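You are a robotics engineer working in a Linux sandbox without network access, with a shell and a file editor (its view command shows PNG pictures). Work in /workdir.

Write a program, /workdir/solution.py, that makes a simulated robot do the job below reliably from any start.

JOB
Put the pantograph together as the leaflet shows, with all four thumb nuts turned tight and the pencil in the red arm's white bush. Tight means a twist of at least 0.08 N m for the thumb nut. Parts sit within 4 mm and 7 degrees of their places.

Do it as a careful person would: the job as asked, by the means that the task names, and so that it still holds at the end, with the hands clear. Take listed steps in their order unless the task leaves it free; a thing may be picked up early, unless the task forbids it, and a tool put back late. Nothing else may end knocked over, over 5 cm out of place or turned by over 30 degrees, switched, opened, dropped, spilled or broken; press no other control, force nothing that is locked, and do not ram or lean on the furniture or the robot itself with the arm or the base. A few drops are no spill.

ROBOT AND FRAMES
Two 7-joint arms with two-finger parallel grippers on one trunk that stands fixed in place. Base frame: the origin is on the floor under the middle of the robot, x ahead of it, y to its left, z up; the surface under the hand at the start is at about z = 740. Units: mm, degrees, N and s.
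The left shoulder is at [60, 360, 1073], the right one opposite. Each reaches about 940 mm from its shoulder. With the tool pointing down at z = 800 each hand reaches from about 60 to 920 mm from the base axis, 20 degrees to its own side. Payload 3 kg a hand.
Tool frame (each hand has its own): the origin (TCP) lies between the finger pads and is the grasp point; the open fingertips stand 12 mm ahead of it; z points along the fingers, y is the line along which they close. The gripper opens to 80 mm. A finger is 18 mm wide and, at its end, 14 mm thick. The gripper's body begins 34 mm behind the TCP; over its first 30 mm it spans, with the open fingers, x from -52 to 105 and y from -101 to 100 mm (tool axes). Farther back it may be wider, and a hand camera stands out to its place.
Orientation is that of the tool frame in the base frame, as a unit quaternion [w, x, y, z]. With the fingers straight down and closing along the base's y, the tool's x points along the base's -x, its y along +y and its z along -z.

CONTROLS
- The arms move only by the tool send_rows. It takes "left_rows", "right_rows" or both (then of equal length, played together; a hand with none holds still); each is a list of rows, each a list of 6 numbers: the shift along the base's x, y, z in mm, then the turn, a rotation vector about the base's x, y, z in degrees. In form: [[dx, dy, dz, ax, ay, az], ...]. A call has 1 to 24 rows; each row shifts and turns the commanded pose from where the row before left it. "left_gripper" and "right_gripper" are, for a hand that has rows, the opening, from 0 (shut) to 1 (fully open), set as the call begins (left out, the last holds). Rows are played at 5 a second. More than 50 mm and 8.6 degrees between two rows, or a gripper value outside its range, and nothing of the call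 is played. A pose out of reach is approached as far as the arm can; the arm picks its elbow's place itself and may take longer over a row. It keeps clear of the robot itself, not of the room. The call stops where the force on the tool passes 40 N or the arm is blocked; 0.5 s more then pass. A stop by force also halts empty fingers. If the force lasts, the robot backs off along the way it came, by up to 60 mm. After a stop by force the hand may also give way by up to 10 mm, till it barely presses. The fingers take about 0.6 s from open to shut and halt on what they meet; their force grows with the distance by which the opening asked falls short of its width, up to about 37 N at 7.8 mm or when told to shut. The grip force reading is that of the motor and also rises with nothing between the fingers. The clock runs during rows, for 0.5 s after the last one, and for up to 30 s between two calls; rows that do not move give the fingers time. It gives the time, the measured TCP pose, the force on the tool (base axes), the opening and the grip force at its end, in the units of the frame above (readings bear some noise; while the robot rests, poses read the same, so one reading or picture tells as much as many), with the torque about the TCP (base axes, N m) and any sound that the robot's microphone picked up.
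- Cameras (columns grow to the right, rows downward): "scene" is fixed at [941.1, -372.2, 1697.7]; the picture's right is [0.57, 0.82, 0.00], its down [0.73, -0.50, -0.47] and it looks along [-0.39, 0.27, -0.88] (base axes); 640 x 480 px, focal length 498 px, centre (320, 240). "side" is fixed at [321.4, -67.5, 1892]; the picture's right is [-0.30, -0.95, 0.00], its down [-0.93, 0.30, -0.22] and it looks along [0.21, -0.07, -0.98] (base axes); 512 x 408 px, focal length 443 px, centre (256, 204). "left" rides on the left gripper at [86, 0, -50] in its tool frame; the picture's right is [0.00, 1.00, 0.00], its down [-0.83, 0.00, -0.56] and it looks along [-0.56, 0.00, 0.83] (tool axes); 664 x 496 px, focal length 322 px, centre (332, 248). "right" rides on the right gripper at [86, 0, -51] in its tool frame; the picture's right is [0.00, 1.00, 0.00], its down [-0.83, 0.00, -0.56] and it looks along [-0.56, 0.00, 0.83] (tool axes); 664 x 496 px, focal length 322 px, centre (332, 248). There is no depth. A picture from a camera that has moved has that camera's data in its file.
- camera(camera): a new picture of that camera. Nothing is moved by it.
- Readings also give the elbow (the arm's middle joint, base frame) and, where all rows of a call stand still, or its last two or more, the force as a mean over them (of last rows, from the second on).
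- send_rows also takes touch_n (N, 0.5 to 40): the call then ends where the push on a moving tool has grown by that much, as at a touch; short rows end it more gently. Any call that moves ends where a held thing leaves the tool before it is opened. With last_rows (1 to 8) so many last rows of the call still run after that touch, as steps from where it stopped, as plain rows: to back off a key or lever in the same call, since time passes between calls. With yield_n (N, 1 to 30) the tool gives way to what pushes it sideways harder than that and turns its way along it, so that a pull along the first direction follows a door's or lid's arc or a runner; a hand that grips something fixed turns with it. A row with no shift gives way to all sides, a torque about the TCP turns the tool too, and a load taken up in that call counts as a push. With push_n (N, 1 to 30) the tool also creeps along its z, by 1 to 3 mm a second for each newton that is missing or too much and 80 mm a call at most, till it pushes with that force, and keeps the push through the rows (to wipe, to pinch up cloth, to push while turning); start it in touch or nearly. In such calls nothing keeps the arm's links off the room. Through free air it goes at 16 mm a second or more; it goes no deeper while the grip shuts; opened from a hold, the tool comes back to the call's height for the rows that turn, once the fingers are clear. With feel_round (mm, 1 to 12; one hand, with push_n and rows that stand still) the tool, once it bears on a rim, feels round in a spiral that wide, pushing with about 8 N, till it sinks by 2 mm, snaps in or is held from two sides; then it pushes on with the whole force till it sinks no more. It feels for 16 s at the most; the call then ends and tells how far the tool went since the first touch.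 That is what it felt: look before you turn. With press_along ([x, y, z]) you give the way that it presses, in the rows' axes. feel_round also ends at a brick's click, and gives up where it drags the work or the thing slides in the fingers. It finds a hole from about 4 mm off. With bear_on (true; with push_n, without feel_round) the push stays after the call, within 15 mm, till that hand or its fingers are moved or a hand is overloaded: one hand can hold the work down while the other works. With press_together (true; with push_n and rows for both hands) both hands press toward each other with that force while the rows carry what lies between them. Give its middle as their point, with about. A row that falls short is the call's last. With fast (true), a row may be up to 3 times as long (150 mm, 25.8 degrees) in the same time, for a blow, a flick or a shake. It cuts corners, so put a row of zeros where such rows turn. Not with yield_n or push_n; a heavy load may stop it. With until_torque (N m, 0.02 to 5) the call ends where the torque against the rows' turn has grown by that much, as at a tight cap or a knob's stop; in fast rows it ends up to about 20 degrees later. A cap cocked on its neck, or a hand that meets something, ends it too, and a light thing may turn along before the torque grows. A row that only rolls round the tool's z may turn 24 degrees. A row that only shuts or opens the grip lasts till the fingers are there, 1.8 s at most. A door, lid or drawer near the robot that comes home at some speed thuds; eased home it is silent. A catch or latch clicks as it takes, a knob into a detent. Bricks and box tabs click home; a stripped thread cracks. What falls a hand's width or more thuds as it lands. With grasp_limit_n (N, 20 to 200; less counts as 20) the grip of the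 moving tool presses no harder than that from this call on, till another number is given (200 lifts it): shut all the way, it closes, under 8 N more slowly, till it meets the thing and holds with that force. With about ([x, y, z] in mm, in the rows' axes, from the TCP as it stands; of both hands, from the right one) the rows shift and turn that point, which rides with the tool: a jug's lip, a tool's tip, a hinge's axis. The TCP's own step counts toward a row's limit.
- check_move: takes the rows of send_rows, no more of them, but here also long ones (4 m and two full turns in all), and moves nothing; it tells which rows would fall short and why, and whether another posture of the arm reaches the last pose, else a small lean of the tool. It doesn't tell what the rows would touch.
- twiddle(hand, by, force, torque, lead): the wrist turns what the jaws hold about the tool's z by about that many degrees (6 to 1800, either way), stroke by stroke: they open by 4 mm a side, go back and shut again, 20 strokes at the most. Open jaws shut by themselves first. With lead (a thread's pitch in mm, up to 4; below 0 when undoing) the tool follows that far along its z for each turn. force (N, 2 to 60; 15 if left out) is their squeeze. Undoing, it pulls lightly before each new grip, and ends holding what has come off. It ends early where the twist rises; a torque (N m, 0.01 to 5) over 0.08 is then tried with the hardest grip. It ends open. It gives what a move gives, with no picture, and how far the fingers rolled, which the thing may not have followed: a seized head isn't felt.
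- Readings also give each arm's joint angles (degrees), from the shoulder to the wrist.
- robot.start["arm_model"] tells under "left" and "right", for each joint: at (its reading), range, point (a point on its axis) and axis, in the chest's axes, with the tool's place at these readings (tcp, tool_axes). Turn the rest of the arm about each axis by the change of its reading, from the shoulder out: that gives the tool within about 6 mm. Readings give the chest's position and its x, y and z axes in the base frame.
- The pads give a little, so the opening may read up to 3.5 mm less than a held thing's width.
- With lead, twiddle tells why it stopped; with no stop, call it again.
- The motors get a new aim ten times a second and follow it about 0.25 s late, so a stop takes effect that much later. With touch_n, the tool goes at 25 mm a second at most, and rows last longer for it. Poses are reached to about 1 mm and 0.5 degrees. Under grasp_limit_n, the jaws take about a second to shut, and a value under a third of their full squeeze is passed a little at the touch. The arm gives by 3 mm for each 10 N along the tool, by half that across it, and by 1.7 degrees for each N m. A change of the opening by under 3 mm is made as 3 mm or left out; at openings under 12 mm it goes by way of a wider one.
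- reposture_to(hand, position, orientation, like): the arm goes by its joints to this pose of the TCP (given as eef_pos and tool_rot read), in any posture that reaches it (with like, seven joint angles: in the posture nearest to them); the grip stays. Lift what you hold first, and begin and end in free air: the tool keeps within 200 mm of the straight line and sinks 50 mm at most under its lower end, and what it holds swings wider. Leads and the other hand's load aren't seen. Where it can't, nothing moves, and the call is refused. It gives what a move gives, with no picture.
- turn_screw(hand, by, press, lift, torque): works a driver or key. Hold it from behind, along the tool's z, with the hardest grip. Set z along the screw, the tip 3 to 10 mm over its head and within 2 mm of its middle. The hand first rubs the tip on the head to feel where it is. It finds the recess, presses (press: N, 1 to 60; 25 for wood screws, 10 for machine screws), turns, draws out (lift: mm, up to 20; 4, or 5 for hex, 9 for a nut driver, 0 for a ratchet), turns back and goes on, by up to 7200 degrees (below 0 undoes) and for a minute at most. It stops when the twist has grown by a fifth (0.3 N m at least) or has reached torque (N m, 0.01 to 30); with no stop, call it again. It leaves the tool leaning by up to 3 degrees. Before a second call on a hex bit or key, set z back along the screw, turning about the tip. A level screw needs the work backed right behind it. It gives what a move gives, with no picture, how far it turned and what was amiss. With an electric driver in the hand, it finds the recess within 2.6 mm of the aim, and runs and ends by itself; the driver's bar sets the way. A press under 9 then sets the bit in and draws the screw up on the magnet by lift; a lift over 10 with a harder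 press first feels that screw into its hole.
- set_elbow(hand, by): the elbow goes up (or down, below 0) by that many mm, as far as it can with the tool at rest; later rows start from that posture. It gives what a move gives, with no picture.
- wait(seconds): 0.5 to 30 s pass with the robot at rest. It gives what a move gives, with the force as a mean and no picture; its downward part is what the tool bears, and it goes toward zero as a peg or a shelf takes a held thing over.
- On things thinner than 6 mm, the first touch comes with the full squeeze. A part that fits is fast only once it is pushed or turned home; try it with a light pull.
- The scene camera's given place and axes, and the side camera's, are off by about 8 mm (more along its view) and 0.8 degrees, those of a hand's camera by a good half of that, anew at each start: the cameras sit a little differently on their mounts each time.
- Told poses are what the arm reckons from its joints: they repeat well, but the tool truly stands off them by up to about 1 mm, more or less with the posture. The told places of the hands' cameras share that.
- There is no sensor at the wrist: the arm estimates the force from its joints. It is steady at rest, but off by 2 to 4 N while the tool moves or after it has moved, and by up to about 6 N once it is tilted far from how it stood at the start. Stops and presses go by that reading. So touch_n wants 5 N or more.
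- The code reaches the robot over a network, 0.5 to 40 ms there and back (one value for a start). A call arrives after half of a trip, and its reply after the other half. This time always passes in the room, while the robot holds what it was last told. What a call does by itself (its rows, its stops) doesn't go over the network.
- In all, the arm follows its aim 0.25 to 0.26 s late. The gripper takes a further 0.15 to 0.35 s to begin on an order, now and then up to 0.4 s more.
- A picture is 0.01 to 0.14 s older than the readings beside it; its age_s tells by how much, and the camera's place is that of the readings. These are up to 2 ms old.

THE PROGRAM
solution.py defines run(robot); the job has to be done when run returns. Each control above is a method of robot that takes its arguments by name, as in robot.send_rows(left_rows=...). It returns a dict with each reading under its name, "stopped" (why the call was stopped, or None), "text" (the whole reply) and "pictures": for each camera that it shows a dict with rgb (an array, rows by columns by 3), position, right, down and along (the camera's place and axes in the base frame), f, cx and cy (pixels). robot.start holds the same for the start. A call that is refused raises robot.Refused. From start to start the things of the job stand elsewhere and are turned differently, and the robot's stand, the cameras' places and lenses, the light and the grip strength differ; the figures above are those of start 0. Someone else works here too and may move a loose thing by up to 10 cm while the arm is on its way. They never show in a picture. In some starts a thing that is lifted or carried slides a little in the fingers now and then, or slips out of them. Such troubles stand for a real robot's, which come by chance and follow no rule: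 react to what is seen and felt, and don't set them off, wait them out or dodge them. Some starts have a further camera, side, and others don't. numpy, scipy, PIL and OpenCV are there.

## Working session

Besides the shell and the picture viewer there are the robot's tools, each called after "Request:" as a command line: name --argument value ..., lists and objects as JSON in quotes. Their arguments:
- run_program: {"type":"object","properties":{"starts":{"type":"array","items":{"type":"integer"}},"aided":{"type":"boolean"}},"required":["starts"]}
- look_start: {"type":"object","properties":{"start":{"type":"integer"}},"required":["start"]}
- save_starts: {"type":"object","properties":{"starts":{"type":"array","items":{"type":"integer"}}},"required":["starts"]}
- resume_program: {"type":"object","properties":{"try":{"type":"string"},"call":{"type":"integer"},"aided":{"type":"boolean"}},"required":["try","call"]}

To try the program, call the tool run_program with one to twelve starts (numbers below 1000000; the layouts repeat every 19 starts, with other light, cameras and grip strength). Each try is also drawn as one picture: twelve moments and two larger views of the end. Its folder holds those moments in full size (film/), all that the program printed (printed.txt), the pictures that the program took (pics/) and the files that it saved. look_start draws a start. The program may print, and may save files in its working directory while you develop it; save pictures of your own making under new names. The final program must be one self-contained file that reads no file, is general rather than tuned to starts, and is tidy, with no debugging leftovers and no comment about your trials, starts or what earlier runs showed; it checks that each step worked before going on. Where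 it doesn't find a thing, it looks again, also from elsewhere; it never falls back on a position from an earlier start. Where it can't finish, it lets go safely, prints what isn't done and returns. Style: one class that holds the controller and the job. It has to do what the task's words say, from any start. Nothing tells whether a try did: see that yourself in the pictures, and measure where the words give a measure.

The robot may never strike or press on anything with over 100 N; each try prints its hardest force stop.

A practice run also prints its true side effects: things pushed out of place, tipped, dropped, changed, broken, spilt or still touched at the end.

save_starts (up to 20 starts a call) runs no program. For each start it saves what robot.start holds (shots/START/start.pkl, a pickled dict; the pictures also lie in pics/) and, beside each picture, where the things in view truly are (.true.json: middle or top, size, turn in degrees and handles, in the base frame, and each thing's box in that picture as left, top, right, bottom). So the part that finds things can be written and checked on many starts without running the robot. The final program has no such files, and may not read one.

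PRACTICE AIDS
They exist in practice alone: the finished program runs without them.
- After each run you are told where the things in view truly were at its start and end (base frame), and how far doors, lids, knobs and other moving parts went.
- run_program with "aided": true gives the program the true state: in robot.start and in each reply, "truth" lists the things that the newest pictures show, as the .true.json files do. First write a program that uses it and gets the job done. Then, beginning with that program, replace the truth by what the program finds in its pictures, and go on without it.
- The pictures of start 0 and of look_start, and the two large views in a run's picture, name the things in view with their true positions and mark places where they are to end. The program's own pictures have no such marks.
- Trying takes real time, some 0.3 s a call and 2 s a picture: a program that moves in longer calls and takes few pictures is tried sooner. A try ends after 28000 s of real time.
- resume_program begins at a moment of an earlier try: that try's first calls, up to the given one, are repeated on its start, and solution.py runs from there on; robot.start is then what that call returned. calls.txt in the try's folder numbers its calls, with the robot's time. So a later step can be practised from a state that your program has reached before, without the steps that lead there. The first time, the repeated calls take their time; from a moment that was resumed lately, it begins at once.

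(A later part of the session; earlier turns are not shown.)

```bash
cd /workdir && cat src/4_world.py
```

```text
    # ------------------------------------------------------------------ seeing

    def shoot(self, hand):
        """Takes a picture with a hand's camera."""
        picture = self.robot.camera(camera=hand)["pictures"][hand]
        axes = Rotation.from_matrix(np.transpose([picture["right"], picture["down"], picture["along"]]))
        told = frame(picture["position"], axes.as_matrix())
        tool = told @ inv(frame(CAMERA_PLACE, CAMERA_AXES))
        self.bias[hand].append(tool[:3, 3] - self.reading[hand + "_eef_pos"])
        return SimpleNamespace(hand=hand, picture=picture, told=told, tool=tool, opening=self.opening(hand))

    def develop(self, shot):
        """The view of a picture, with true colours and camera place, and without the fingers."""
        picture, shift = shot.picture, frame(self.offset[shot.hand])
        told, tool = shift @ shot.told, shift @ shot.tool
        view = make_view(picture["rgb"] / self.tint[shot.hand], told @ self.mount[shot.hand], picture["f"],
                         (picture["cx"] - 0.5, picture["cy"] - 0.5), np.ones(picture["rgb"].shape[:2], np.uint8))
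        finger = FINGER_OUTLINE + [0, shot.opening / 2 + 1, 0]
        view = hiding(view, [carry(tool, finger), carry(tool, finger * [1, -1, 1])])
        return altered(view, told=told, tool=tool)

    def photograph(self, hand):
        return self.develop(self.shoot(hand))

    def obstacles(self, *ignored):
        things = [thing for thing in self.loose + self.fitted if not any(thing is other for other in ignored)]
        scenery = [("board", self.board), ("fittings", self.board), ("leaflet", self.leaflet), ("holder", self.holder),
                   ("wall", self.wall)]
        return [body for kind, place in scenery + [(thing.kind, thing.place) for thing in things]
                if place is not None for body in solids(kind, place)]

    def level_at(self, point):
        """The height of the surface on which a thing at this point would rest."""
        for kind, place in (("board", self.board), ("holder", self.holder)):
            if place is not None:
                body = solids(kind, place)[0]
                if distance_to(body, np.array([[*point[:2], body.centre[2]]]))[0] < 0:
                    return body.centre[2] + body.half[2]
        return self.table

    def locate_board(self, views):
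        above = from_above(views, self.table + BOARD_THICKNESS, 2.5)
        score, place = spot_flat(above, SHAPES["board"], self.table + BOARD_THICKNESS, range(-30, 31, 2))[0]
        self.board = place if score > 0.45 else None

    def locate_leaflet(self, views):
        """Finds the leaflet's foot on the table, then fits the leaning sheet."""
        above = from_above(views, self.table, 2.5)
        above = hiding(altered(above, seen=above.seen * table_top(above, 14)), [carry(self.board, sheet(*BLANK_PAPER, 0))], 5)
        foot = [("white", sheet((0, -LEAFLET_HALF), (40, LEAFLET_HALF), 0))]
        matches = []
        for _, place in spot_flat(above, foot, self.table, range(-40, 41, 2), 3):
            leaning = place @ frame(LEAFLET_RISE * UP, turn([0, -LEAFLET_SLOPE, 0]))
            for guess in [align(view, SHAPES["leaflet"], [leaning], 25)[1] for view in views if shows(view, place[:3, 3], -150)]:
                guess = refine(views, SHAPES["leaflet"], guess, (10, 10, 0.1, 0.02, 0.05, 2), place[:3, :3], (8, 4, 2))
                matches.append((sum(match_score(view, SHAPES["leaflet"], guess, 3) for view in views), guess))
        score, place = max(matches, key=lambda match: match[0], default=(0, None))
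        self.leaflet = place if score > 0.5 else None

    def locate_wall(self, views):
        """The wall is where the table ends on the left."""
        above = from_above(views, self.table, 5.0)
        last_row = np.flatnonzero(table_top(above).any(1))[0]
        self.wall = frame(lift(above, np.array([0, last_row]), self.table * UP))

    def locate_holder(self, views):
        above = from_above(views, self.table + HOLDER_HEIGHT, 2.5)
        above = hiding(above, [body.corners for body in solids("board", self.board)], 0)
        score, place = spot_flat(above, SHAPES["holder"], self.table, range(0, 180, 5))[0]
        if score > 0.55:
            self.holder = refine(views, SHAPES["holder"], place, (4, 4, 0.5, 0.1, 0.1, 3))

    def uncluttered(self, view, things):
        """The view without the leaflet, what is fixed on the board and these things."""
        bodies = solids("leaflet", self.leaflet) + solids("fittings", self.board)
        bodies += [body for thing in things for body in solids(thing.kind, thing.place)]
        return hiding(view, [body.corners for body in bodies])

    def unexplained(self, view):
        """The view without the things whose places are settled, and without the picture on the board."""
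        view = self.uncluttered(view, self.fitted + [thing for thing in self.loose if thing.in_depth])
        return hiding(view, [carry(self.board, sheet(*PICTURE, 0))])

    def identify(self, view, colour, pixel, level):
        """The small thing on a level that best explains a patch of colour, with its score."""
        spot = lift(view, pixel, (level + 11) * UP) - 11 * UP
        if colour == "black":
            choices = [("stud", [frame(spot, turn_z(yaw)) for yaw in range(0, 90, 15)]),
                       ("stud", lying(spot + BLOCK_HALF * UP, BLOCK_HEIGHT / 2))]
        else:
            choices = [("nut", [frame(spot)]), ("nut", [frame(spot) @ UPSIDE_DOWN]),
                       ("pencil", lying(spot + COLLAR_RADIUS * UP, np.mean(COLLAR)))]
        distance = norm(spot - view.camera[:3, 3])
        best = thing_at("nut", None, 0.0)
        for kind, places in choices:
            if best.score < 0.75:
                place = align(view, SHAPES[kind], places, int(13 * view.focal / distance) + 2)[1]
                place = refine([view], SHAPES[kind], place, (2, 2, 0.05, 0.1, 0.1, 8))
                score = score_of(view, kind, place)
                if score > best.score + 0.03 and self.level_at(middle_of(kind, place)) == level:
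                    best = thing_at(kind, place, score)
        return best

    def small_things(self, view):
        """The studs, nuts and pencil that lie loose in a view."""
        clean = self.unexplained(view)
        on_table = table_top(view) | 1 - hiding(view, [solids("board", self.board)[0].corners]).seen
        found = []
        for colour in ("black", "brass"):
            for pixel, radius in blobs(clean, colour):
                ray = lift(view, pixel, self.table * UP) - view.camera[:3, 3]
                if on_table[int(pixel[1]), int(pixel[0])] and unit(ray)[2] < -0.5 and 3 < radius * norm(ray) / view.focal < 30:
                    levels = {self.level_at(lift(view, pixel, (self.table + height) * UP)) for height in (11, 25)}
                    found += [self.identify(clean, colour, pixel, level) for level in levels]
        return distinct([thing for thing in found
                         if thing.score > LEAST_SCORE[thing.kind] and shown_part(view, SHAPES[thing.kind], thing.place) > 0.93])

    def arms(self, view):
        """The loose arms in a view, on their rest or on the table."""
        clean = hiding(self.unexplained(view), [solids("board", self.board)[0].corners], 0)
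        level = self.table + REST_HEIGHT
        above = from_above([clean], level + ARM_THICKNESS, 3.0)
        found = []
        for kind in ARM_HOLES:
            yaws = range(0, 360 if kind == "red arm" else 180, 4)
            found += [self.fit_arm(view, kind, guess) for score, guess in
                      spot_flat(above, SHAPES[kind], level, yaws, 6 if kind == "short arm" else 2) if score > 0.25]
        return distinct([thing for thing in found
                         if thing.score > LEAST_SCORE[thing.kind] and shown_part(view, SHAPES[thing.kind], thing.place) > 0.93])

    def fit_arm(self, view, kind, guess):
        """The arm that lies near a frame, with the score of its worst matching part."""
        shape, distance = SHAPES[kind], norm(guess[:3, 3] - view.camera[:3, 3])
        top = project(view, guess[:3, 3] + ARM_THICKNESS * UP)
        guesses = [frame(lift(view, top, (level + ARM_THICKNESS) * UP) - ARM_THICKNESS * UP, turn_z(heading(guess[:3, 0]) + yaw))
                   for level, yaw in product((self.table, self.table + REST_HEIGHT), (-1.5, 0, 1.5))]
        place = align(view, shape, guesses, int(10 * view.focal / distance) + 2)[1]
        place = refine([view], shape, place, (3, 3, 0.5, 0.2, 0.2, 2), place[:3, :3])
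        return thing_at(kind, place, arm_score(view, kind, place))

    def fallen(self, kind, views):
        """The things of a kind, not yet known, that two views show at any height and slant."""
        views = [self.uncluttered(view, []) for view in views]
        known = [thing for thing in self.loose + self.fitted if (thing.kind == "stud") == (kind == "stud")]
        guesses = arm_guesses(kind, views[0], self.table) if kind in ARM_HOLES else small_guesses(kind, views, self.table)
        ground = [body for name, place in (("board", self.board), ("holder", self.holder)) if place is not None
                  for body in solids(name, place)[:1]]
        found = []
        for thing in (self.rested(fit_in_depth(kind, views, frames)) for frames in guesses):
            points = carry(thing.place, LOAD_POINTS[kind])
            if (thing.score > FALLEN_SCORE[kind] and -1 < lowest_of(kind, thing.place) - self.table < 55
                    and all(distance_to(body, points).min() > -5 for body in ground)
                    and not any(overlap(thing, other, 3.0 * (other.kind == kind)) for other in known)):
                found.append(thing)
        return distinct(found)[:1]

    def rested(self, thing):
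        """Puts a thing that was seen about flat on a surface exactly on it."""
        kind, middle = thing.kind, middle_of(thing.kind, thing.place)
        flat = frame(middle, turn(righting(kind, thing.place[:3, :3]))) @ frame(-middle) @ thing.place
        height = lowest_of(kind, flat) - self.level_at(middle)
        if slant(thing) < (3 if kind in ARM_HOLES else 9) and abs(height) < 4:
            return altered(thing, place=frame(-height * UP) @ flat)
        return altered(thing, place=frame(np.clip(self.table - lowest_of(kind, thing.place), 0, 4) * UP) @ thing.place)

    def count(self, kind):
        return sum(thing.kind == kind for thing in self.loose)

    def take_stock(self, view, found):
        """Brings the list of loose things up to date with those found in a view."""
        def gone(thing):
            middle = middle_of(thing.kind, thing.place)
            return shows(view, middle) and sample(view.maps["table"] * view.seen, project(view, middle[None]))[0] > 0.8

        self.loose = found + [old for old in self.loose if not gone(old) and not any(overlap(old, new) for new in found)]

    def viewpoint(self, hand, target, distance, lean, yaw=0.0):
        """A safe pose with the camera aimed at a target, or as near to that as the arm gets."""
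        axes = turn_z(yaw) @ turn([0, lean, 0]) @ DOWN
        ideal = pose_of(frame(target - axes @ (CAMERA_PLACE + distance * CAMERA_AXES[:, 2]), axes), yaw)
        easy, obstacles = np.array([470.0, SIDE[hand] * 250.0, ideal[2] + 60]), self.obstacles()
        for share in np.linspace(0, 1, 16):
            pose = shifted(ideal, share * (easy - ideal[:3]))
            if self.strain(hand, pose) < 0.7 and self.clearance(hand, pose, FULL_OPENING, obstacles) > 25:
                break
        return pose

    def survey(self):
        """Finds the scenery and the loose things, and calibrates the hand cameras on the board."""
        shots = {hand: [] for hand in SIDE}
        for poses in SURVEY_POSES:
            for hand, pose in poses:
                self.travel(hand, pose, FULL_OPENING)
                shots[hand].append(self.shoot(hand))
            self.tint = {hand: table_tint([shot.picture["rgb"] for shot in shots[hand]]) for hand in SIDE}
            views = [self.develop(shot) for shot in shots["left"] + shots["right"]]
            self.locate_board(views)
            if self.board is not None:
                self.locate_wall(views)
                self.locate_leaflet(views)
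            if self.leaflet is not None:
                break
        require(self.leaflet is not None, "the board or the leaflet was not found")
        boards = {hand: self.calibrate_camera(hand, shots[hand]) for hand in SIDE}
        self.offset = {hand: (self.board - boards[hand])[:3, 3] for hand in SIDE}
        views = {hand: [self.develop(shot) for shot in shots[hand]] for hand in SIDE}
        self.locate_leaflet(views["left"] + views["right"])
        self.locate_holder(views["left"] + views["right"])
        for view in views["left"] + views["right"]:
            self.take_stock(view, self.small_things(view))
        for view in views["left"]:
            self.take_stock(view, self.arms(view))

    def calibrate_camera(self, hand, far_shots):
        """Finds how a hand's camera sits on its mount; gives the board's frame as that arm reckons it."""
        for distance in (220, 250, 280):
            views = []
            for lean, yaw in ((0, 0), (5, -50), (28, 0), (5, 45)):
                self.travel(hand, self.viewpoint(hand, carry(self.board, (35, 0, 0)), distance, lean, SIDE[hand] * yaw))
                views.append(self.photograph(hand))
            board, mount, error = calibrate(views, [self.develop(shot) for shot in far_shots], self.board)
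            if error < 0.5:
                self.board, self.mount[hand], self.table = board, mount, board[2, 3] - BOARD_THICKNESS
                return board
        raise RuntimeError(f"the {hand} camera could not be calibrated")

    def look_for(self, kind, spot, angles):
        """Looks at a spot from two sides; tells whether that showed one more thing of a kind."""
        hand, known, views = "left" if spot[1] > 0 else "right", self.count(kind), []
        for lean, yaw in angles:
            self.travel(hand, self.viewpoint(hand, np.r_[spot[:2], self.table], 270, lean, yaw), FULL_OPENING)
            views.append(self.photograph(hand))
        self.loose += self.fallen(kind, views)
        for view in views:
            if self.count(kind) <= known:
                self.take_stock(view, self.arms(view) if kind in ARM_HOLES else self.small_things(view))
        return self.count(kind) > known

    def search(self, kind):
        """Looks for a thing where it was last missed and, if none of its kind is left, all over the table."""
        near, self.missed = self.missed, None
        if near is not None and self.count(kind) < sum(goal.kind == kind for goal in self.goals):
            any(self.look_for(kind, near, angles) for angles in SEARCH_ANGLES)
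        if near is None:
            near = self.board[:3, 3] + [0, 300 if kind in ARM_HOLES else -200, 0]
        spots = sorted(product((330, 560, 790), (-450, -230, 0, 230, 450)), key=lambda spot: norm(spot - near[:2]))
        if not self.count(kind) and not any(self.look_for(kind, spot, angles)
                                            for angles, spot in product(SEARCH_ANGLES[:2], spots)):
            self.patience -= 3
            raise RuntimeError(f"no {kind} was found")

    def forget(self, thing):
        """Takes a thing off the list, so that it is looked for anew."""
        if any(thing is other for other in self.loose):
            self.loose, self.missed = [other for other in self.loose if other is not thing], middle_of(thing.kind, thing.place)

    @staticmethod
    def refit(view, thing):
        """A thing of known height and slant as a close view shows it; a nut may lie either way up."""
        shape = shape_of(thing.kind, thing.place)
        for guess in [thing.place] + [thing.place @ UPSIDE_DOWN] * (thing.kind == "nut"):
            place = refine([view], shape, align(view, shape, [guess], 6)[1], (1, 1, 0.3, 0.5, 0.5, 1))
            if thing.kind != "nut" or not is_wrong_way(view, place):
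                score = match_score(view, shape, place) / max(0.5, shown_part(view, shape, place))
                yield thing_at(thing.kind, place, score, True)

    def inspect(self, hand, thing):
        """Looks at a thing from close above; gives the things seen."""
        view, kind = self.photograph(hand), thing.kind
        self.forget(thing)
        if thing.in_depth:
            found = [seen for seen in self.refit(view, thing) if seen.score > 0.7 * FALLEN_SCORE[kind]][:1]
        elif kind in ARM_HOLES:
            found = [arm for arm in [self.fit_arm(view, kind, thing.place)] if arm.score > LEAST_SCORE[kind]]
        else:
            found = self.small_things(view)
        self.take_stock(view, found)
        if any(overlap(thing, new) for new in found):
            self.missed = None
        return found

    def measure_grip(self, hand, view):
        """Finds how the held thing sits in the fingers now."""
        held, axes = self.held[hand], view.tool[:3, :3]
        shape, best_score = SHAPES[held.kind], 0.12
        give = (1.5 if held.kind in ARM_HOLES else 0.15, 0.7, 1, 0.4, 1.5, 0.5)
        for slips in ([(0, 0)], product(range(-6, 13, 3), range(-36, 37, 6))):
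            guesses = [view.tool @ nudged(np.eye(4), np.array([0, 0, drop, 0, pitch, 0])) @ held.grip
                       for drop, pitch in slips]
            place = refine([view], shape, align(view, shape, guesses, (4, 16), axes[:, 0])[1], give, axes)
            score = match_score(view, shape, place)
            if score > best_score + 0.08:
                held.grip, best_score = inv(view.tool) @ place, score
            if best_score > 0.55:
                break

    def sight_board(self, hand, view):
        """The board's frame as this camera sees it from here."""
        held = self.held[hand]
        bodies = solids(held.kind, view.tool @ held.grip) if held else []
        bodies += solids("fittings", self.board) + [body for thing in self.fitted for body in solids(thing.kind, thing.place)]
        return refine([hiding(view, [body.corners for body in bodies])], SHAPES["board"], self.board,
                      (0.3, 0.3, 0.15, 0.02, 0.02, 0.05), reaches=(6, 3, 2))
```

```bash
cd /workdir && sed -n 1,240p src/5_job.py
```

```text
    # ------------------------------------------------------------------ planning

    @staticmethod
    def holds(thing):
        """The ways to hold a thing: the TCP in its frame, the tool's yaws, the width, what it is good for, a cost."""
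        def hold(spot, yaws, width, use, cost=0.0):
            return SimpleNamespace(spot=spot, yaws=yaws, width=width, use=use, cost=cost)

        yaw = heading(thing.place[:3, 0])
        if thing.kind in ARM_HOLES:
            spots = (0, -25, 25) if thing.kind == "short arm" else (0, -25, 25, -55, 55)
            if is_on_edge(thing.kind, thing.place):
                y = (ARM_HALF + 4) * np.sign(thing.place[2, 1])
                return [hold((x, y, ARM_THICKNESS / 2), (yaw, yaw + 180), ARM_THICKNESS, "move", abs(x) / 8) for x in spots]
            depths = [(0, 7.5, 0)] + [(x, z, 4 + cost + abs(x) / 8) for x, (z, cost) in product(spots, ((13.3, 0), (14.8, 8)))]
            return [hold((x, 0, z), [yaw + flip], 2 * ARM_HALF, "fit", cost) for (x, z, cost), flip in product(depths, (0, 180))]
        if thing.kind == "nut" and is_upright(thing.place):
            return [hold((0, 0, 15), AROUND, 2 * NUT_RADIUS, "fit"), hold((0, 0, 20), AROUND, 2 * NUT_RADIUS, "move", 2)]
        if thing.kind == "nut" and is_upright(thing.place @ UPSIDE_DOWN):
            return [hold((0, 0, -0.5), AROUND, 2 * NUT_RADIUS, "upend")]
        if thing.kind == "nut":
            return [hold((4, 0, NUT_HEIGHT / 2), heading(thing.place[:3, 2]) + np.array([0, 180]), 2 * NUT_RADIUS, "move")]
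        if thing.kind == "pencil" and is_upright(thing.place):
            return [hold((0, 0, HANDOVER["pencil"].handle), AROUND, 2 * PENCIL_RADIUS, "fit")]
        if is_upright(thing.place):
            faces = yaw + np.arange(0, 360, 90)
            return [hold((0, 0, 24), faces, 2 * BLOCK_HALF, "fit"), hold((0, 0, 28), faces, 2 * BLOCK_HALF, "fit", 2),
                    hold((0, 0, 36), AROUND, 2 * PIN_RADIUS, "move")]
        yaw, body = heading(thing.place[:3, 2]), LYING[thing.kind]
        return ([hold((5.7, 0, body.thick), [yaw], 2 * BLOCK_HALF, "upend"),
                 hold((5.7, 0, body.thick), [yaw + 180], 2 * BLOCK_HALF, "move")]
                + [hold((5.7, 0, z), [yaw + flip], body.width, "move", 2) for z, flip in product(body.thin, (0, 180))]
                + [hold((5.7, y, body.length / 2), [yaw + side], body.length, "move", 4 + abs(y) / 2)
                   for y, side in product((0, -4.5, 4.5), (90, -90))])

    def awkwardness(self, hand, pose, opening, obstacles):
        """The cost of working at a pose; infinite where that can't be done."""
        strain = max(self.strain(hand, pose), self.strain(hand, shifted(pose, HOVER * UP)))
        room = self.clearance(hand, pose, opening, obstacles) if strain <= 1 else 0
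        return np.inf if room < 0.6 else 4 * strain ** 2 + 6 / min(room, 12)

    def choose_stroke(self, hand, pose, obstacles):
        """The cost and the angle of the best clockwise stroke of the fingers round a nut."""
        costs = [self.awkwardness(hand, pose - pose_at(np.zeros(3), angle), 2 * NUT_RADIUS + 13, obstacles)
                 for angle in range(0, 91, 15)]
        return min((max(costs[:count + 1]) + 6 - count, 15 * count) for count in range(2, 7))

    def choose_seat(self, hand, held, goal, obstacles, near=None):
        """The cost and the frame of the goal's seat that suits a grip best."""
        choices = []
        for seat in goal.seats:
            pose = shifted(self.pose_for(hand, seat @ inv(held.grip)), goal.drop * UP)
            cost = (self.choose_stroke(hand, pose, obstacles)[0] if goal.kind == "nut"
                    else self.awkwardness(hand, pose, held.width + 10, obstacles))
            choices.append((cost + (0 if near is None else abs(pose[5] - near[5]) / 90), seat))
        return min(choices, key=lambda choice: choice[0], default=(np.inf, None))

    def staging(self, kind, attitude, obstacles):
        """The goal of setting a thing down on the blank paper, to take it up again better."""
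        lowest, yaws = lowest_of(kind, frame(axes=attitude)), AROUND
        if kind in LYING and not is_upright(attitude):
            yaws = np.arange(-75, 76, 15) - heading(attitude[:, 2])
        turned = [frame(axes=turn_z(yaw) @ attitude) for yaw in yaws]
        for spot in STAGING:
            middle = carry(self.board, (*spot, 0.5))
            near = [body for body in obstacles if norm(body.half) < 150 and distance_to(body, middle[None])[0] < 150]
            seats = [frame(np.r_[(middle - middle_of(kind, seat))[:2], middle[2] - lowest]) @ seat for seat in turned]
            seats = [seat for seat in seats
                     if all(distance_to(body, carry(seat, LOAD_POINTS[kind])).min() > 18 for body in near)]
            if seats:
                break
        return SimpleNamespace(kind=None, seats=seats, drop=0.0, middle=middle)

    def plan_hold(self, hand, thing, hold, lean, obstacles, limit):
        """The cheapest yaw and opening for a hold, or None if that costs more than a limit."""
        (roll, pitch), best = np.radians(np.abs(lean)), None
        use = "move" if any(lean) or slant(thing) > 10 else hold.use
        pads = carry(thing.place, hold.spot) + (9.5 * np.sin(pitch) + 4 * np.cos(pitch) - FINGERTIP) * UP
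        for gap, yaw in product((5.5, 2.5), hold.yaws):
            dip = (hold.width / 2 + gap + 11) * np.sin(roll)
            tool = frame(pads + dip * UP, turn_z(yaw) @ turn([*lean, 0]) @ DOWN) @ frame((4 - FINGERTIP) * UP)
            pose, opening = self.pose_for(hand, tool), hold.width + 2 * gap
            cost = hold.cost + abs(lean[1]) / 10 + 3 * dip + 6 / gap + self.reluctance(hand, pose)
            if cost < limit:
                cost += self.awkwardness(hand, pose, opening, obstacles)
            if cost < limit:
                limit, best = cost, SimpleNamespace(
                    thing=thing, hand=hand, pose=pose, grip=inv(tool) @ thing.place, width=hold.width,
                    opening=opening, use=use, cost=cost)
        return best

    def reluctance(self, hand, pose):
        """The cost of going to a pose: higher for a change of mind, and where a grip has failed before."""
        failures = sum(ramp(norm(pose - plan.pose), 40, 10) for plan in self.failed if plan.hand == hand)
        way = min(self.miss(hand, shifted(pose, HOVER * UP)) / 40, 1.5)
        return way * max(1, self.looks - 1) ** 2 + abs(pose[5]) / 300 + 8 * failures

    def plan_grasp(self, thing, goal, obstacles, limit):
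        """The cheapest way under a limit to take a thing up, straight for its goal or by way of the paper."""
        staging = self.staging(thing.kind, thing.place[:3, :3], obstacles)
        is_staged = norm((staging.middle - middle_of(thing.kind, thing.place))[:2]) < 25
        detour, best = 32 if is_staged else 12, None
        for lean, hand, hold in product(LEANS, SIDE, self.holds(thing)):
            extra = detour * (any(lean) or hold.use == "move")
            plan = self.plan_hold(hand, thing, hold, lean, obstacles, limit - extra)
            if plan is None:
                continue
            onward = {"upend": 0, "move": np.inf}.get(plan.use)
            if plan.use == "fit":
                onward = self.choose_seat(hand, plan, goal, obstacles)[0]
            if onward > detour:
                plan.use, onward = "move", detour + self.choose_seat(hand, plan, staging, obstacles)[0]
            plan.cost += onward
            if plan.cost < limit:
                limit, best = plan.cost, plan
        return best

    def plan_drag(self, thing, goal, obstacles, limit):
        """The cheapest way under a limit to slide a flat or lying thing to where it can be gripped."""
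        crest = max(solids(thing.kind, thing.place), key=lambda body: body.corners[:, 2].max())
        top = np.r_[crest.centre[:2], crest.corners[:, 2].max() + FINGERTIP]
        along = heading(thing.place[:3, 2 if thing.kind in LYING else 0])
        points, best = carry(thing.place, LOAD_POINTS[thing.kind]), None
        for way, angle in product((25, 45, 70), range(0, 360, 180 if thing.kind == "pencil" else 60)):
            shift = way * turn_z(along + angle)[:, 0]
            swept = np.vstack([points + share * shift for share in (0.3, 0.6, 1)])
            if self.level_at(top + shift) != self.level_at(top) or min(distance_to(b, swept).min() for b in obstacles) < -1:
                continue
            onward = self.plan_grasp(altered(thing, place=frame(shift) @ thing.place), goal, obstacles, limit - 15)
            for hand, side, lean in product(SIDE, (90, -90, 0, 180) if onward else (), (0, -10, 10)):
                pose = self.pose_for(hand, frame(top, turn_z(along + side) @ turn([0, lean, 0]) @ DOWN))
                cost = 15 + onward.cost + way / 30 + abs(lean) / 3 + self.reluctance(hand, pose)
                cost += max(self.awkwardness(hand, end, 0, obstacles) for end in (pose, shifted(pose, shift)))
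                if cost < limit:
                    limit, best = cost, SimpleNamespace(thing=thing, hand=hand, pose=pose, shift=shift, opening=30,
                                                        use="drag", cost=cost)
        return best

    def plan_fetch(self, goal):
        """The cheapest way to get one of the loose things that a goal needs, or None."""
        things, best = [thing for thing in self.loose if thing.kind == goal.kind
                        and not any(sits_in(thing, later) for later in self.goals[1:])], None
        on_board = [thing for thing in things if self.level_at(middle_of(thing.kind, thing.place)) > self.board[2, 3]]
        for group in (on_board, things):
            for thing in group:
                obstacles = self.obstacles(thing)
                best = self.plan_grasp(thing, goal, obstacles, best.cost if best else 150) or best
                is_low = thing.kind not in LYING or not is_upright(thing.place)
                if is_low and slant(thing) < 5 and (best is None or best.cost > 40):
                    best = self.plan_drag(thing, goal, obstacles, best.cost if best else 150) or best
            if best:
                break
        return best

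    # ------------------------------------------------------------------ handling

    def approach(self, goal):
        """Brings a hand over a thing that a goal needs, freshly seen from there; gives the plan to take it."""
        fresh, looked = [], None
        for self.looks in range(8):
            self.search(goal.kind)
            plan = self.plan = self.plan_fetch(goal)
            if plan is None:
                for thing in [thing for thing in self.loose if thing.kind == goal.kind]:
                    self.forget(thing)
                raise RuntimeError(f"no {goal.kind} can be gripped")
            hover = shifted(plan.pose, HOVER * UP)
            if looked == plan.hand and any(thing is plan.thing for thing in fresh) and self.miss(plan.hand, hover) < 20:
                return plan
            self.travel(plan.hand, hover, plan.opening)
            fresh, looked = self.inspect(plan.hand, plan.thing), plan.hand
        raise RuntimeError(f"no {goal.kind} was seen clearly")

    def descend(self, plan, opening):
        """Brings the fingers down to a plan's pose, gently for the last part."""
        hand, thing = plan.hand, plan.thing
        top = max(body.corners[:, 2].max() for body in solids(thing.kind, thing.place))
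        above = shifted(plan.pose, (top + FINGERTIP + 10 - plan.pose[2]) * UP)
        self.move(hand, above, step=15, opening=opening)
        require(self.settle(hand, above), f"the {hand} hand does not reach the {thing.kind}")
        left = self.lower(hand, plan.pose, 2.5)
        overlap_left = top - (plan.pose[2] + left - FINGERTIP)
        require(left < 3 or (thing.kind in ARM_HOLES and overlap_left > 5), f"the fingers met something beside the {thing.kind}")
        self.settle(hand, shifted(plan.pose, (left + 0.7 if left > 1.5 else 0) * UP), within=1.2)

    def drag(self, plan):
        """Slides a thing along under the shut fingertips."""
        self.descend(plan, 0)
        self.move(plan.hand, shifted(self.pose(plan.hand), plan.shift), step=4, push_n=6)
        plan.thing.place = frame(plan.shift) @ plan.thing.place
        plan.thing.in_depth &= plan.thing.kind in ARM_HOLES
        self.rise(plan.hand, HOVER)

    def grasp(self, plan):
        """Takes a thing up and lifts it."""
        self.descend(plan, plan.opening)
        self.close_on(plan.hand, plan.thing.kind, plan.thing.place, plan.width)
        self.loose = [other for other in self.loose if other is not plan.thing]
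        self.rise(plan.hand, HOVER)

    def close_on(self, hand, kind, place, width):
        self.set_fingers(hand, 0)
        require(max(2.0, width - 4) < self.opening(hand) < width + 2, f"the fingers did not close on the {kind}")
        tool = frame_of(self.pose(hand))
        grip = inv(tool) @ place
        squared = Rotation.align_vectors([[0, 1, 0]], [self.flat_side(kind, grip, width)])[0].as_matrix()
        grip = frame(axes=squared) @ grip
        grip[1, 3] -= middle_of(kind, grip)[1]
        self.held[hand] = SimpleNamespace(kind=kind, grip=grip, width=width, attitude=place[:3, :3])

    @staticmethod
    def flat_side(kind, grip, width):
        """The direction in a held thing that the pads turn onto their closing line."""
        along = grip[:3, 2]
        if width > 40:
            return along * np.sign(along[1])
        if kind in ("nut", "pencil") or width == 2 * PIN_RADIUS:
            return unit([0, 1, 0] - along * along[1])
        side = grip[:3, np.abs(grip[1, :3]).argmax()]
        return side * np.sign(side[1])

    def release(self, hand):
        held, self.held[hand] = self.held[hand], None
        self.set_fingers(hand, held.width + 9)

    def upend(self, giver):
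        """Hands a thing that did not stand upright to the other hand, which holds it so; gives that hand."""
        taker, held = OTHER[giver], self.held[giver]
        way = HANDOVER[held.kind]
        spot = [max(430.0, self.board[0, 3] - 70), 0, self.table + way.height]
        meeting = {hand: pose_at(spot, -yaw * SIDE[hand], (-way.lean * SIDE[hand], 0))
                   for hand, yaw in zip((giver, taker), way.yaws)}
        self.park(taker)
        self.go(giver, meeting[giver])
        self.go(taker, shifted(meeting[taker], -130 * axes_of(meeting[taker])[:, 2]), max(26, way.width + 14))
        self.measure_grip(giver, self.photograph(giver))
        place = frame_of(self.pose(giver)) @ held.grip
        axes = axes_of(meeting[taker])
        require(place[:3, 2] @ axes[:, 2] < -0.94, f"the {held.kind} has turned in the fingers")
```

```bash
cd /workdir && sed -n 241,480p src/5_job.py; cat dev_tail.py inj.py; cat t41.py
```

```text
        axes = Rotation.align_vectors([-place[:3, 2]], [axes[:, 2]])[0].as_matrix() @ axes
        pose = self.pose_for(taker, frame(carry(place, way.handle * UP), axes))
        before = shifted(pose, -25 * axes[:, 2])
        self.move(taker, before, step=20)
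        self.settle(taker, before)
        self.move(taker, pose, step=2.5, touch_n=6)
        require(self.miss(taker, pose) < 4, f"the {taker} hand did not get round the {held.kind}")
        self.close_on(taker, held.kind, place, way.width)
        self.held[giver], self.held[taker].attitude = None, np.eye(3)
        self.set_fingers(giver, held.width + 16)
        pose = self.pose(giver)
        self.move(giver, shifted(pose, -45 * axes_of(pose)[:, 2]), shifted(pose, -130 * axes_of(pose)[:, 2]), step=20)
        self.park(giver)
        return taker

    def bring_over(self, hand, goal):
        """Holds a thing just over its seat, lined up by a picture; gives the tool's pose in the seat."""
        held = self.held[hand]
        for _ in range(4):
            cost, seat = self.choose_seat(hand, held, goal, self.obstacles(), self.pose(hand))
            require(cost < np.inf, f"the {held.kind} can't be put in its place from this grip")
            hover = shifted(self.pose_for(hand, seat @ inv(held.grip)), (goal.entry + 14) * UP)
            self.go(hand, hover)
            view = self.photograph(hand)
            self.measure_grip(hand, view)
            pose = self.pose_for(hand, self.sight_board(hand, view) @ inv(self.board) @ seat @ inv(held.grip))
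            if self.miss(hand, shifted(pose, (goal.entry + 14) * UP)) < 7:
                return pose
        raise RuntimeError(f"the {held.kind} does not stay put in the fingers")

    def insert(self, hand, goal):
        """Lowers the held thing into its seat; if it bears on a rim, tries beside that and then feels round."""
        held = self.held[hand]

        def is_seated():
            height = (frame_of(self.pose(hand)) @ held.grip - goal.seats[0])[2, 3]
            return height < goal.drop + min(goal.entry / 2 + 0.5, 4)

        for spiral in (4, 5, 6):
            pose = self.bring_over(hand, goal)
            bottom = shifted(pose, (goal.drop or -2.5) * UP)
            for aside in np.outer(SIDESTEPS, axes_of(pose)[:, 0]):
                above = shifted(pose, aside + (goal.entry + 3) * UP)
                self.move(hand, above, step=6)
                self.settle(hand, above, within=0.4)
                self.lower(hand, shifted(bottom, aside), 1.3)
                if is_seated():
                    return
            self.send(hand, np.zeros((3, 6)), push_n=8, feel_round=spiral)
            self.lower(hand, np.r_[self.pose(hand)[:2], bottom[2], pose[3:]], 1.3)
            if held.kind != "stud":
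                self.measure_grip(hand, self.photograph(hand))
            if is_seated():
                return
            self.rise(hand, pose[2] + goal.entry + 14 - self.pose(hand)[2])
        self.missed = goal.seats[0][:3, 3]
        raise RuntimeError(f"the {held.kind} did not go into its place")

    def set_down(self, hand):
        """Puts the held thing on the blank paper; a nut or an arm that is on edge is tipped toward its face."""
        held, obstacles = self.held[hand], self.obstacles()
        attitude, level = held.attitude, righting(held.kind, held.attitude)
        if held.kind not in LYING and abs(attitude[2, 2]) < 0.7:
            level = Rotation.align_vectors([UP], [attitude[:, 2]])[0].as_rotvec(degrees=True)
        for most, drop in product((48, 36, 26, 0), (0, 4, 10)):
            staging = self.staging(held.kind, turn(unit(level) * min(norm(level), most)) @ attitude, obstacles)
            cost, seat = self.choose_seat(hand, held, altered(staging, drop=drop), obstacles, self.pose(hand))
            if cost < np.inf:
                break
        require(cost < np.inf, f"the {held.kind} can't be set down")
        pose = self.pose_for(hand, seat @ inv(held.grip))
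        self.go(hand, shifted(pose, 25 * UP))
        self.lower(hand, shifted(pose, (drop or -2) * UP), 1.5)
        self.release(hand)
        self.loose.append(thing_at(held.kind, seat))
        self.rise(hand, HOVER)

    def tighten(self, hand, seat):
        """Runs a nut that rests on its stud down the thread, stroke by stroke, until it is tight."""
        obstacles, choices = self.obstacles(), []
        for yaw in AROUND:
            pose = self.pose_for(hand, frame(carry(seat, (NUT_HEIGHT + 2) * UP), turn_z(yaw) @ DOWN))
            cost, stroke = self.choose_stroke(hand, pose, obstacles)
            choices.append((cost + self.miss(hand, pose) / 180, stroke, pose))
        cost, stroke, pose = min(choices, key=lambda choice: choice[0])
        require(cost < np.inf, "there is no room to turn the nut")
        self.go(hand, shifted(pose, 30 * UP), 2 * NUT_RADIUS + 13)
        self.settle(hand, shifted(pose, 30 * UP))
        require(self.lower(hand, pose, 2.5) < 3, "the fingers met something beside the nut")
        turned = stops = 0
        while stops < 2:
            self.settle(hand, pose, within=1.2)
            self.reading = self.robot.twiddle(hand=hand, by=stroke, lead=THREAD_PITCH, torque=TIGHT)
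            stop = self.reading["stopped"] or ""
            turned += max(self.reading["fingers rolled"], 10)
            stops = stops + 1 if "torque" in stop else 0
            require(self.opening(hand) > 2 * NUT_RADIUS and "force" not in stop, "the fingers lost the nut")
            require(turned < 360 * (THREAD_LENGTH / THREAD_PITCH + 3), "the nut does not get tight")
        self.rise(hand, HOVER)

    def check_place(self, hand, kind, seat, play=0.0):
        """Checks by pictures that a thing sits in a seat, or up to some play higher; gives the seat as seen."""
        shape = SHAPES[kind]
        for yaw in (None, -40, 40):
            if yaw:
                self.go(hand, self.viewpoint(hand, seat[:3, 3], 170, 10, yaw))
            view = self.photograph(hand)
            sighted = self.sight_board(hand, view) @ inv(self.board) @ seat
            for height, reaches in product(np.arange(play, -1, -3), ((3, 2), (6, 3, 2))):
                expected = frame(height * UP) @ sighted
                place = refine([view], shape, expected, (0.4, 0.4, 3, 1, 1, 0.5), reaches=reaches)
                score = score_of(view, kind, place) if kind == "nut" else match_score(view, shape, place)
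                if score > (0.4 if kind == "nut" else 0.23) and norm((place - expected)[:3, 3]) < 4:
                    return sighted
        raise RuntimeError(f"the {kind} is not seen in its place")

    # ------------------------------------------------------------------ the job

    def steps(self):
        """The leaflet's steps: what is put where."""
        def goal(kind, name, at, level, yaws, entry, drop=0.0):
            seats = [self.board @ frame((*at, level), turn_z(yaw)) for yaw in yaws]
            return SimpleNamespace(kind=kind, name=name, seats=seats, entry=entry, drop=drop)

        def arm(kind, name, first, last, layer):
            level, yaw = block_top + layer * ARM_THICKNESS, heading(np.subtract(last, first))
            return goal(kind, name, np.add(first, last) / 2, level, [yaw] if kind == "red arm" else [yaw, yaw + 180],
                        pin_top - level, 0.0 if kind == "short arm" else 6.0)

        block_top, pin_top = BLOCK_HEIGHT - POCKET_DEPTH, STUD_HEIGHT - POCKET_DEPTH
        arms_top = block_top + 2 * ARM_THICKNESS
        order = ("far", "left", "right", "near")
        return ([goal("stud", f"the stud in the {name} pocket", POCKETS[name], -POCKET_DEPTH, (0, 90, 180, 270), POCKET_DEPTH)
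                 for name in order]
                + [arm("plain arm", "the long plain arm", PIVOT, POCKETS["far"], 0),
                   arm("short arm", "the lower short arm", POCKETS["near"], POCKETS["right"], 0),
                   arm("red arm", "the red arm", POCKETS["far"], BUSH, 1),
                   arm("short arm", "the upper short arm", POCKETS["near"], POCKETS["left"], 1)]
                + [goal("nut", f"the thumb nut on the {name} stud", POCKETS[name], arms_top + THREAD_LENGTH, AROUND,
                        pin_top - arms_top - THREAD_LENGTH) for name in order]
                + [goal("pencil", "the pencil in the bush", BUSH, arms_top - COLLAR[0], AROUND, COLLAR[0])])

    def fetch(self, goal):
        """Gives the hand that holds a thing ready for its goal, or that is over one which has fallen into place."""
        for _ in range(8):
            plan = self.approach(goal)
            if sits_in(plan.thing, goal):
                self.forget(plan.thing)
                return plan.hand
            if plan.use == "drag":
                self.drag(plan)
                continue
            self.grasp(plan)
            hand = self.upend(plan.hand) if plan.use == "upend" else plan.hand
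            if plan.use == "fit" or (plan.use == "upend" and goal.kind == "pencil"):
                return hand
            self.set_down(hand)
        raise RuntimeError(f"the {goal.kind} could not be gripped so as to fit it")

    def attempt(self, goal):
        """One attempt to fetch a thing and fit it."""
        hand = self.fetch(goal)
        if self.held[hand]:
            self.insert(hand, goal)
            self.release(hand)
            self.rise(hand, HOVER)
        seat = goal.seats[0]
        self.missed = seat[:3, 3]
        if goal.kind == "nut":
            seat = frame(-THREAD_LENGTH * UP) @ seat
            self.tighten(hand, self.check_place(hand, "nut", seat, THREAD_LENGTH))
        self.check_place(hand, goal.kind, seat)
        self.fitted.append(thing_at(goal.kind, seat))
        self.missed, self.failed = None, []

    def recover(self):
        """Frees both hands: what they still hold is set down, and they rise clear."""
        for hand in SIDE:
            if not self.held[hand] and self.opening(hand) < 10:
                self.set_fingers(hand, 14)
            if self.pose(hand)[2] < self.table + 90:
                self.rise(hand, self.table + 100 - self.pose(hand)[2])
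        for hand in SIDE:
            if self.held[hand]:
                self.park(OTHER[hand])
                self.set_down(hand)

    def complete(self, goal):
        """Works at a goal until it is reached or the patience is used up; tells which."""
        self.patience = 8
        while self.patience > 0 and self.reading["time_s"] - self.robot.start["time_s"] < TIME_LIMIT:
            self.patience -= 1
            try:
                self.recover()
                self.attempt(goal)
                return True
            except self.troubles as trouble:
                print(f"{goal.name}: {trouble}")
                if self.plan:
                    self.failed.append(self.plan)
                    self.forget(self.plan.thing)
                    self.plan = None
        return False

    def finish(self):
        """Leaves both hands empty and out of the way."""
        with suppress(*self.troubles):
            self.recover()
        for hand in SIDE:
            with suppress(*self.troubles):
                if self.held[hand]:
                    self.lower(hand, np.r_[self.pose(hand)[:2], self.table, self.pose(hand)[3:]], 3)
                    self.release(hand)
                    self.rise(hand, HOVER)
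                self.park(hand)

    def run(self):
        try:
            self.survey()
            self.goals = self.steps()
        except self.troubles as trouble:
            print("Nothing is done:", trouble)
        while self.goals and self.complete(self.goals[0]):
            print("Done:", self.goals.pop(0).name)
        self.finish()
        for goal in self.goals:
            print("Not done:", goal.name)


def run(robot):
    PantographJob(robot).run()


# ---- development wrapper
import pickle, time, traceback
np.set_printoptions(precision=1, suppress=True, linewidth=250)
LOG = []
def f6(m): return np.r_[m[:3, 3], Rotation.from_matrix(m[:3, :3]).as_rotvec(degrees=True)]
def wrapm(name, before=None, after=None):
    orig = getattr(PantographJob, name)
    def f(self, *a, **k):
        t = before(self, *a, **k) if before else None
        r = orig(self, *a, **k)
        if after: after(self, r, t, *a, **k)
        return r
    setattr(PantographJob, name, f)
TXT = open('log.txt', 'w'); real_print = print
def print(*a, **k):
    real_print('[%d]' % CALLS[0], *a, file=TXT, flush=True)
    if not str(a[0]).startswith(('Done', ' ')): real_print('[%d]' % CALLS[0], *a)
def say(self, *a): print('  %.0fs' % self.reading['time_s'], *a)
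def state(self): return {k: v for k, v in vars(self).items() if k not in ('robot', 'reading', 'troubles')}
def keep(self, r, t, hand):
    LOG.append(dict(call=CALLS[0], shot=SimpleNamespace(**{**vars(r), 'picture': {k: (cv2.imencode('.png', v)[1] if k == 'rgb' else v) for k, v in r.picture.items()}}),
                    state=pickle.dumps(state(self)), truth=TRUTH[0], why=[f.name for f in traceback.extract_stack()[-9:] if f.name != 'f'],
                    read={k: v for k, v in self.reading.items() if k not in ('pictures', 'text', 'truth')}))
wrapm('shoot', after=keep)
wrapm('survey', after=lambda s, r, t: say(s, 'board', f6(s.board), 'offset', s.offset['left'], 'loose', len(s.loose)))
wrapm('descend', before=lambda s, p, o: say(s, 'grasp', p.thing.kind, p.hand, p.pose, p.use, 'w', getattr(p, 'width', None) or p.shift, p.opening, 'cost %.1f score %.2f' % (p.cost, getattr(p.thing, 'score', 0)), 'J3 %.0f' % s.reading[p.hand + '_joint angles'][2]))
wrapm('close_on', after=lambda s, r, t, hand, *a: say(s, 'closed', s.opening(hand), s.reading[hand + '_grip_force']))
wrapm('set_down', before=lambda s, hand: say(s, 'set down', hand))
wrapm('look_for', after=lambda s, r, t, k, spot, a: say(s, 'LOOK', k, spot, a, r))
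wrapm('fallen', after=lambda s, r, t, k, v: [say(s, 'FALLEN', k, f6(x.place), 'slant %.0f score %.2f' % (slant(x), x.score)) for x in r])
def mg(s, r, t, hand, view):
    h = s.held[hand]; say(s, 'grip change', f6(h.grip @ inv(t)), 'score %.2f' % match_score(view, SHAPES[h.kind], view.tool @ h.grip), 'open', s.opening(hand))
wrapm('measure_grip', before=lambda s, hand, v: s.held[hand].grip.copy(), after=mg)
wrapm('sight_board', after=lambda s, r, t, *a: say(s, 'board off', f6(inv(s.board) @ r)))
wrapm('lower', after=lambda s, r, t, hand, goal, step: say(s, 'lowered, left %.1f' % r, (s.pose(hand) - goal)[[0, 1, 3, 4, 5]], 'F', s.reading[hand + '_ft_force'], (s.reading['stopped'] or '')[-0:][:24]))
def snd(s, r, t, hand, rows, opening=None, **k):
    if 'feel_round' in k: say(s, 'FEEL', r)
    elif r and 'touch_n' not in k: say(s, 'STOP', r)
wrapm('send', after=snd)
def iip(s, r, t, hand, kind, seat, play=0):
    v = s.develop(LAST[0]); p = max((refine([v], SHAPES[kind], frame(z * UP) @ r, (0.4, 0.4, 3, 1, 1, 0.5), reaches=(3, 2)) for z in np.arange(play, -1, -3)), key=lambda p: match_score(v, SHAPES[kind], p))
    say(s, 'in place', f6(inv(r) @ p), '%.2f' % match_score(v, SHAPES[kind], p))
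LAST = [None]; wrapm('shoot', after=lambda s, r, t, h: LAST.__setitem__(0, r)); wrapm('check_place', after=iip)
wrapm('upend', before=lambda s, h: say(s, 'UPEND', s.held[h].kind, h))
CALLS = [0]; TRUTH = [None]
class Counted:
    def __init__(s, r): s.r = r
    def __getattr__(s, n):
        a = getattr(s.r, n)
        if n in ('start', 'Refused'): return a
        def f(**k):
            CALLS[0] += 1; r = a(**k)
            if n == 'twiddle': TW.append((round(r['fingers rolled']), r['strokes'], (r['stopped'] or '')[:60]))
            if n == 'camera': TRUTH[0] = r.get('truth')
            if n == 'reposture_to': print('REPOSTURE', r[k['hand'] + '_joint angles'], r['stopped'])
            if n == 'set_elbow': print('   set_elbow', r[k['hand'] + '_joint angles'])
            for key in r:
                if 'sound' in key or 'heard' in key: print('   SOUND', CALLS[0], r[key])
            return r
        return f
TW = []
def tw(s, r, t, *a): say(s, 'twiddles', len(TW), sum(x[0] for x in TW), [x[0] for x in TW[-3:]], {x[2][-25:] for x in TW}, 'open', s.opening(a[0])); TW.clear()
wrapm('tighten', after=tw)
TIME_LIMIT = 1300 if FAST else 3200
if FAST:
    PantographJob.tighten = lambda s, hand, seat: None
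    iip0 = PantographJob.check_place
    PantographJob.check_place = lambda s, hand, kind, seat, play=0: seat if play else iip0(s, hand, kind, seat, THREAD_LENGTH * (kind == 'nut'))
def run(robot):
    job = PantographJob(Counted(robot)); t = time.time()
    try: job.run()
    except Exception: print(traceback.format_exc()[-900:])
    pickle.dump(LOG, open('log.pkl', 'wb')); print('pictures', len(LOG), 'calls', CALLS[0], 'real %.0f' % (time.time() - t))

RNG = np.random.default_rng()
P = {'stud': 0.1, 'short arm': 0.5, 'plain arm': 0.6, 'red arm': 0.6, 'nut': 0.25, 'pencil': 0.5}
DONE = set(); go0 = PantographJob.go
def go(s, hand, goal, opening=None):
    h = s.held[hand]; key = (len(s.fitted), hand)
    if h and key not in DONE and s.miss(hand, goal) > 60:
        DONE.add(key)
        if RNG.random() < P[h.kind]:
            way = [s.pose(hand)] + s.route(hand, goal); L = np.r_[0, np.cumsum([norm((b - a)[:3]) for a, b in zip(way, way[1:])])]
            u = RNG.uniform(0.15, 1) * L[-1]; k = np.searchsorted(L, u)
            s.move(hand, *way[1:k], way[k - 1] + (way[k] - way[k - 1]) * (u - L[k - 1]) / (L[k] - L[k - 1]))
            if h.kind in ARM_HOLES and RNG.random() < 0.4 and s.pose(hand)[2] > 825:
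                s.move(hand, s.pose_for(hand, frame(12 * UP) @ frame_of(s.pose(hand)) @ frame(axes=turn([RNG.choice([-28, 28]), 0, 0]))))
            print('DROP', h.kind, s.pose(hand)); s.set_fingers(hand, h.width + 12); s.set_fingers(hand, 0)
    go0(s, hand, goal, opening)
PantographJob.go = go
TIME_LIMIT = 1700
from t37 import *
import dev
np.set_printoptions(precision=0,suppress=True,linewidth=200)
J=[]
S=pickle.load(open('set_pairs.pkl','rb'))
for i in (3,9,15,28,30,56,57,62,83,84,85,87,88,97,114,115,123): J.append(('p%d'%i,S[i][1],S[i][2],[x['centre'] for x in S[i][3]]))
for run,calls in (('116',(164,196)),('117',(125,)),('118',(119,203)),('122',(181,)),('126',(140,186,247)),('129',(116,169,173,178,226,230,252)),('130',(141,193,232)),('132',(120,155)),('133',(163,))):
    J+=[(run,a,b,None) for a,b in pairs('019_start'+run) if b['call'] in calls]
orig=fit_in_depth
def top_fit(kind,views,guesses):
    shape, reach = shape_of(kind, guesses[0]), 16
    if not is_on_edge(kind,guesses[0]) and kind!='red arm':
        c=shape[0][1]; shape=[('pale',sheet(c[0],c[-1],7))]+shape[1:]
    matches = [align(views[0], shape, [guess], reach) for guess in guesses]
    matches.sort(key=lambda match: -match[0] - match_score(views[1], shape, match[1], 6))
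    places = [refine(views, shape, place, (4, 4, 4, 8, 8, 8), reaches=(6, 4, 2.5, 1.5)) for _, place in matches[:3]]
    return max((thing_at(kind, place, np.mean([score_of(view, kind, place) for view in views]), True) for place in places), key=lambda thing: thing.score)
for name,a,b,T in J[int(sys.argv[1])::2]:
    j,s,v0=at(a); v1=j.develop(at(b)[1]); kind=j.goals[0].kind; out=[]; t0=time.time()
    for fn in (orig,top_fit):
        dev.fit_in_depth=fn; F=j.fallen(kind,[v0,v1]); out.append(' '.join('%s%s sl%d %.2f'%(middle_of(kind,t.place),' E'*int(is_on_edge(kind,t.place)),slant(t),t.score) for t in F))
    print(name,b['call'],kind[:5],T or '',' | '.join(out),'%ds'%((time.time()-t0)/2),flush=True)
```

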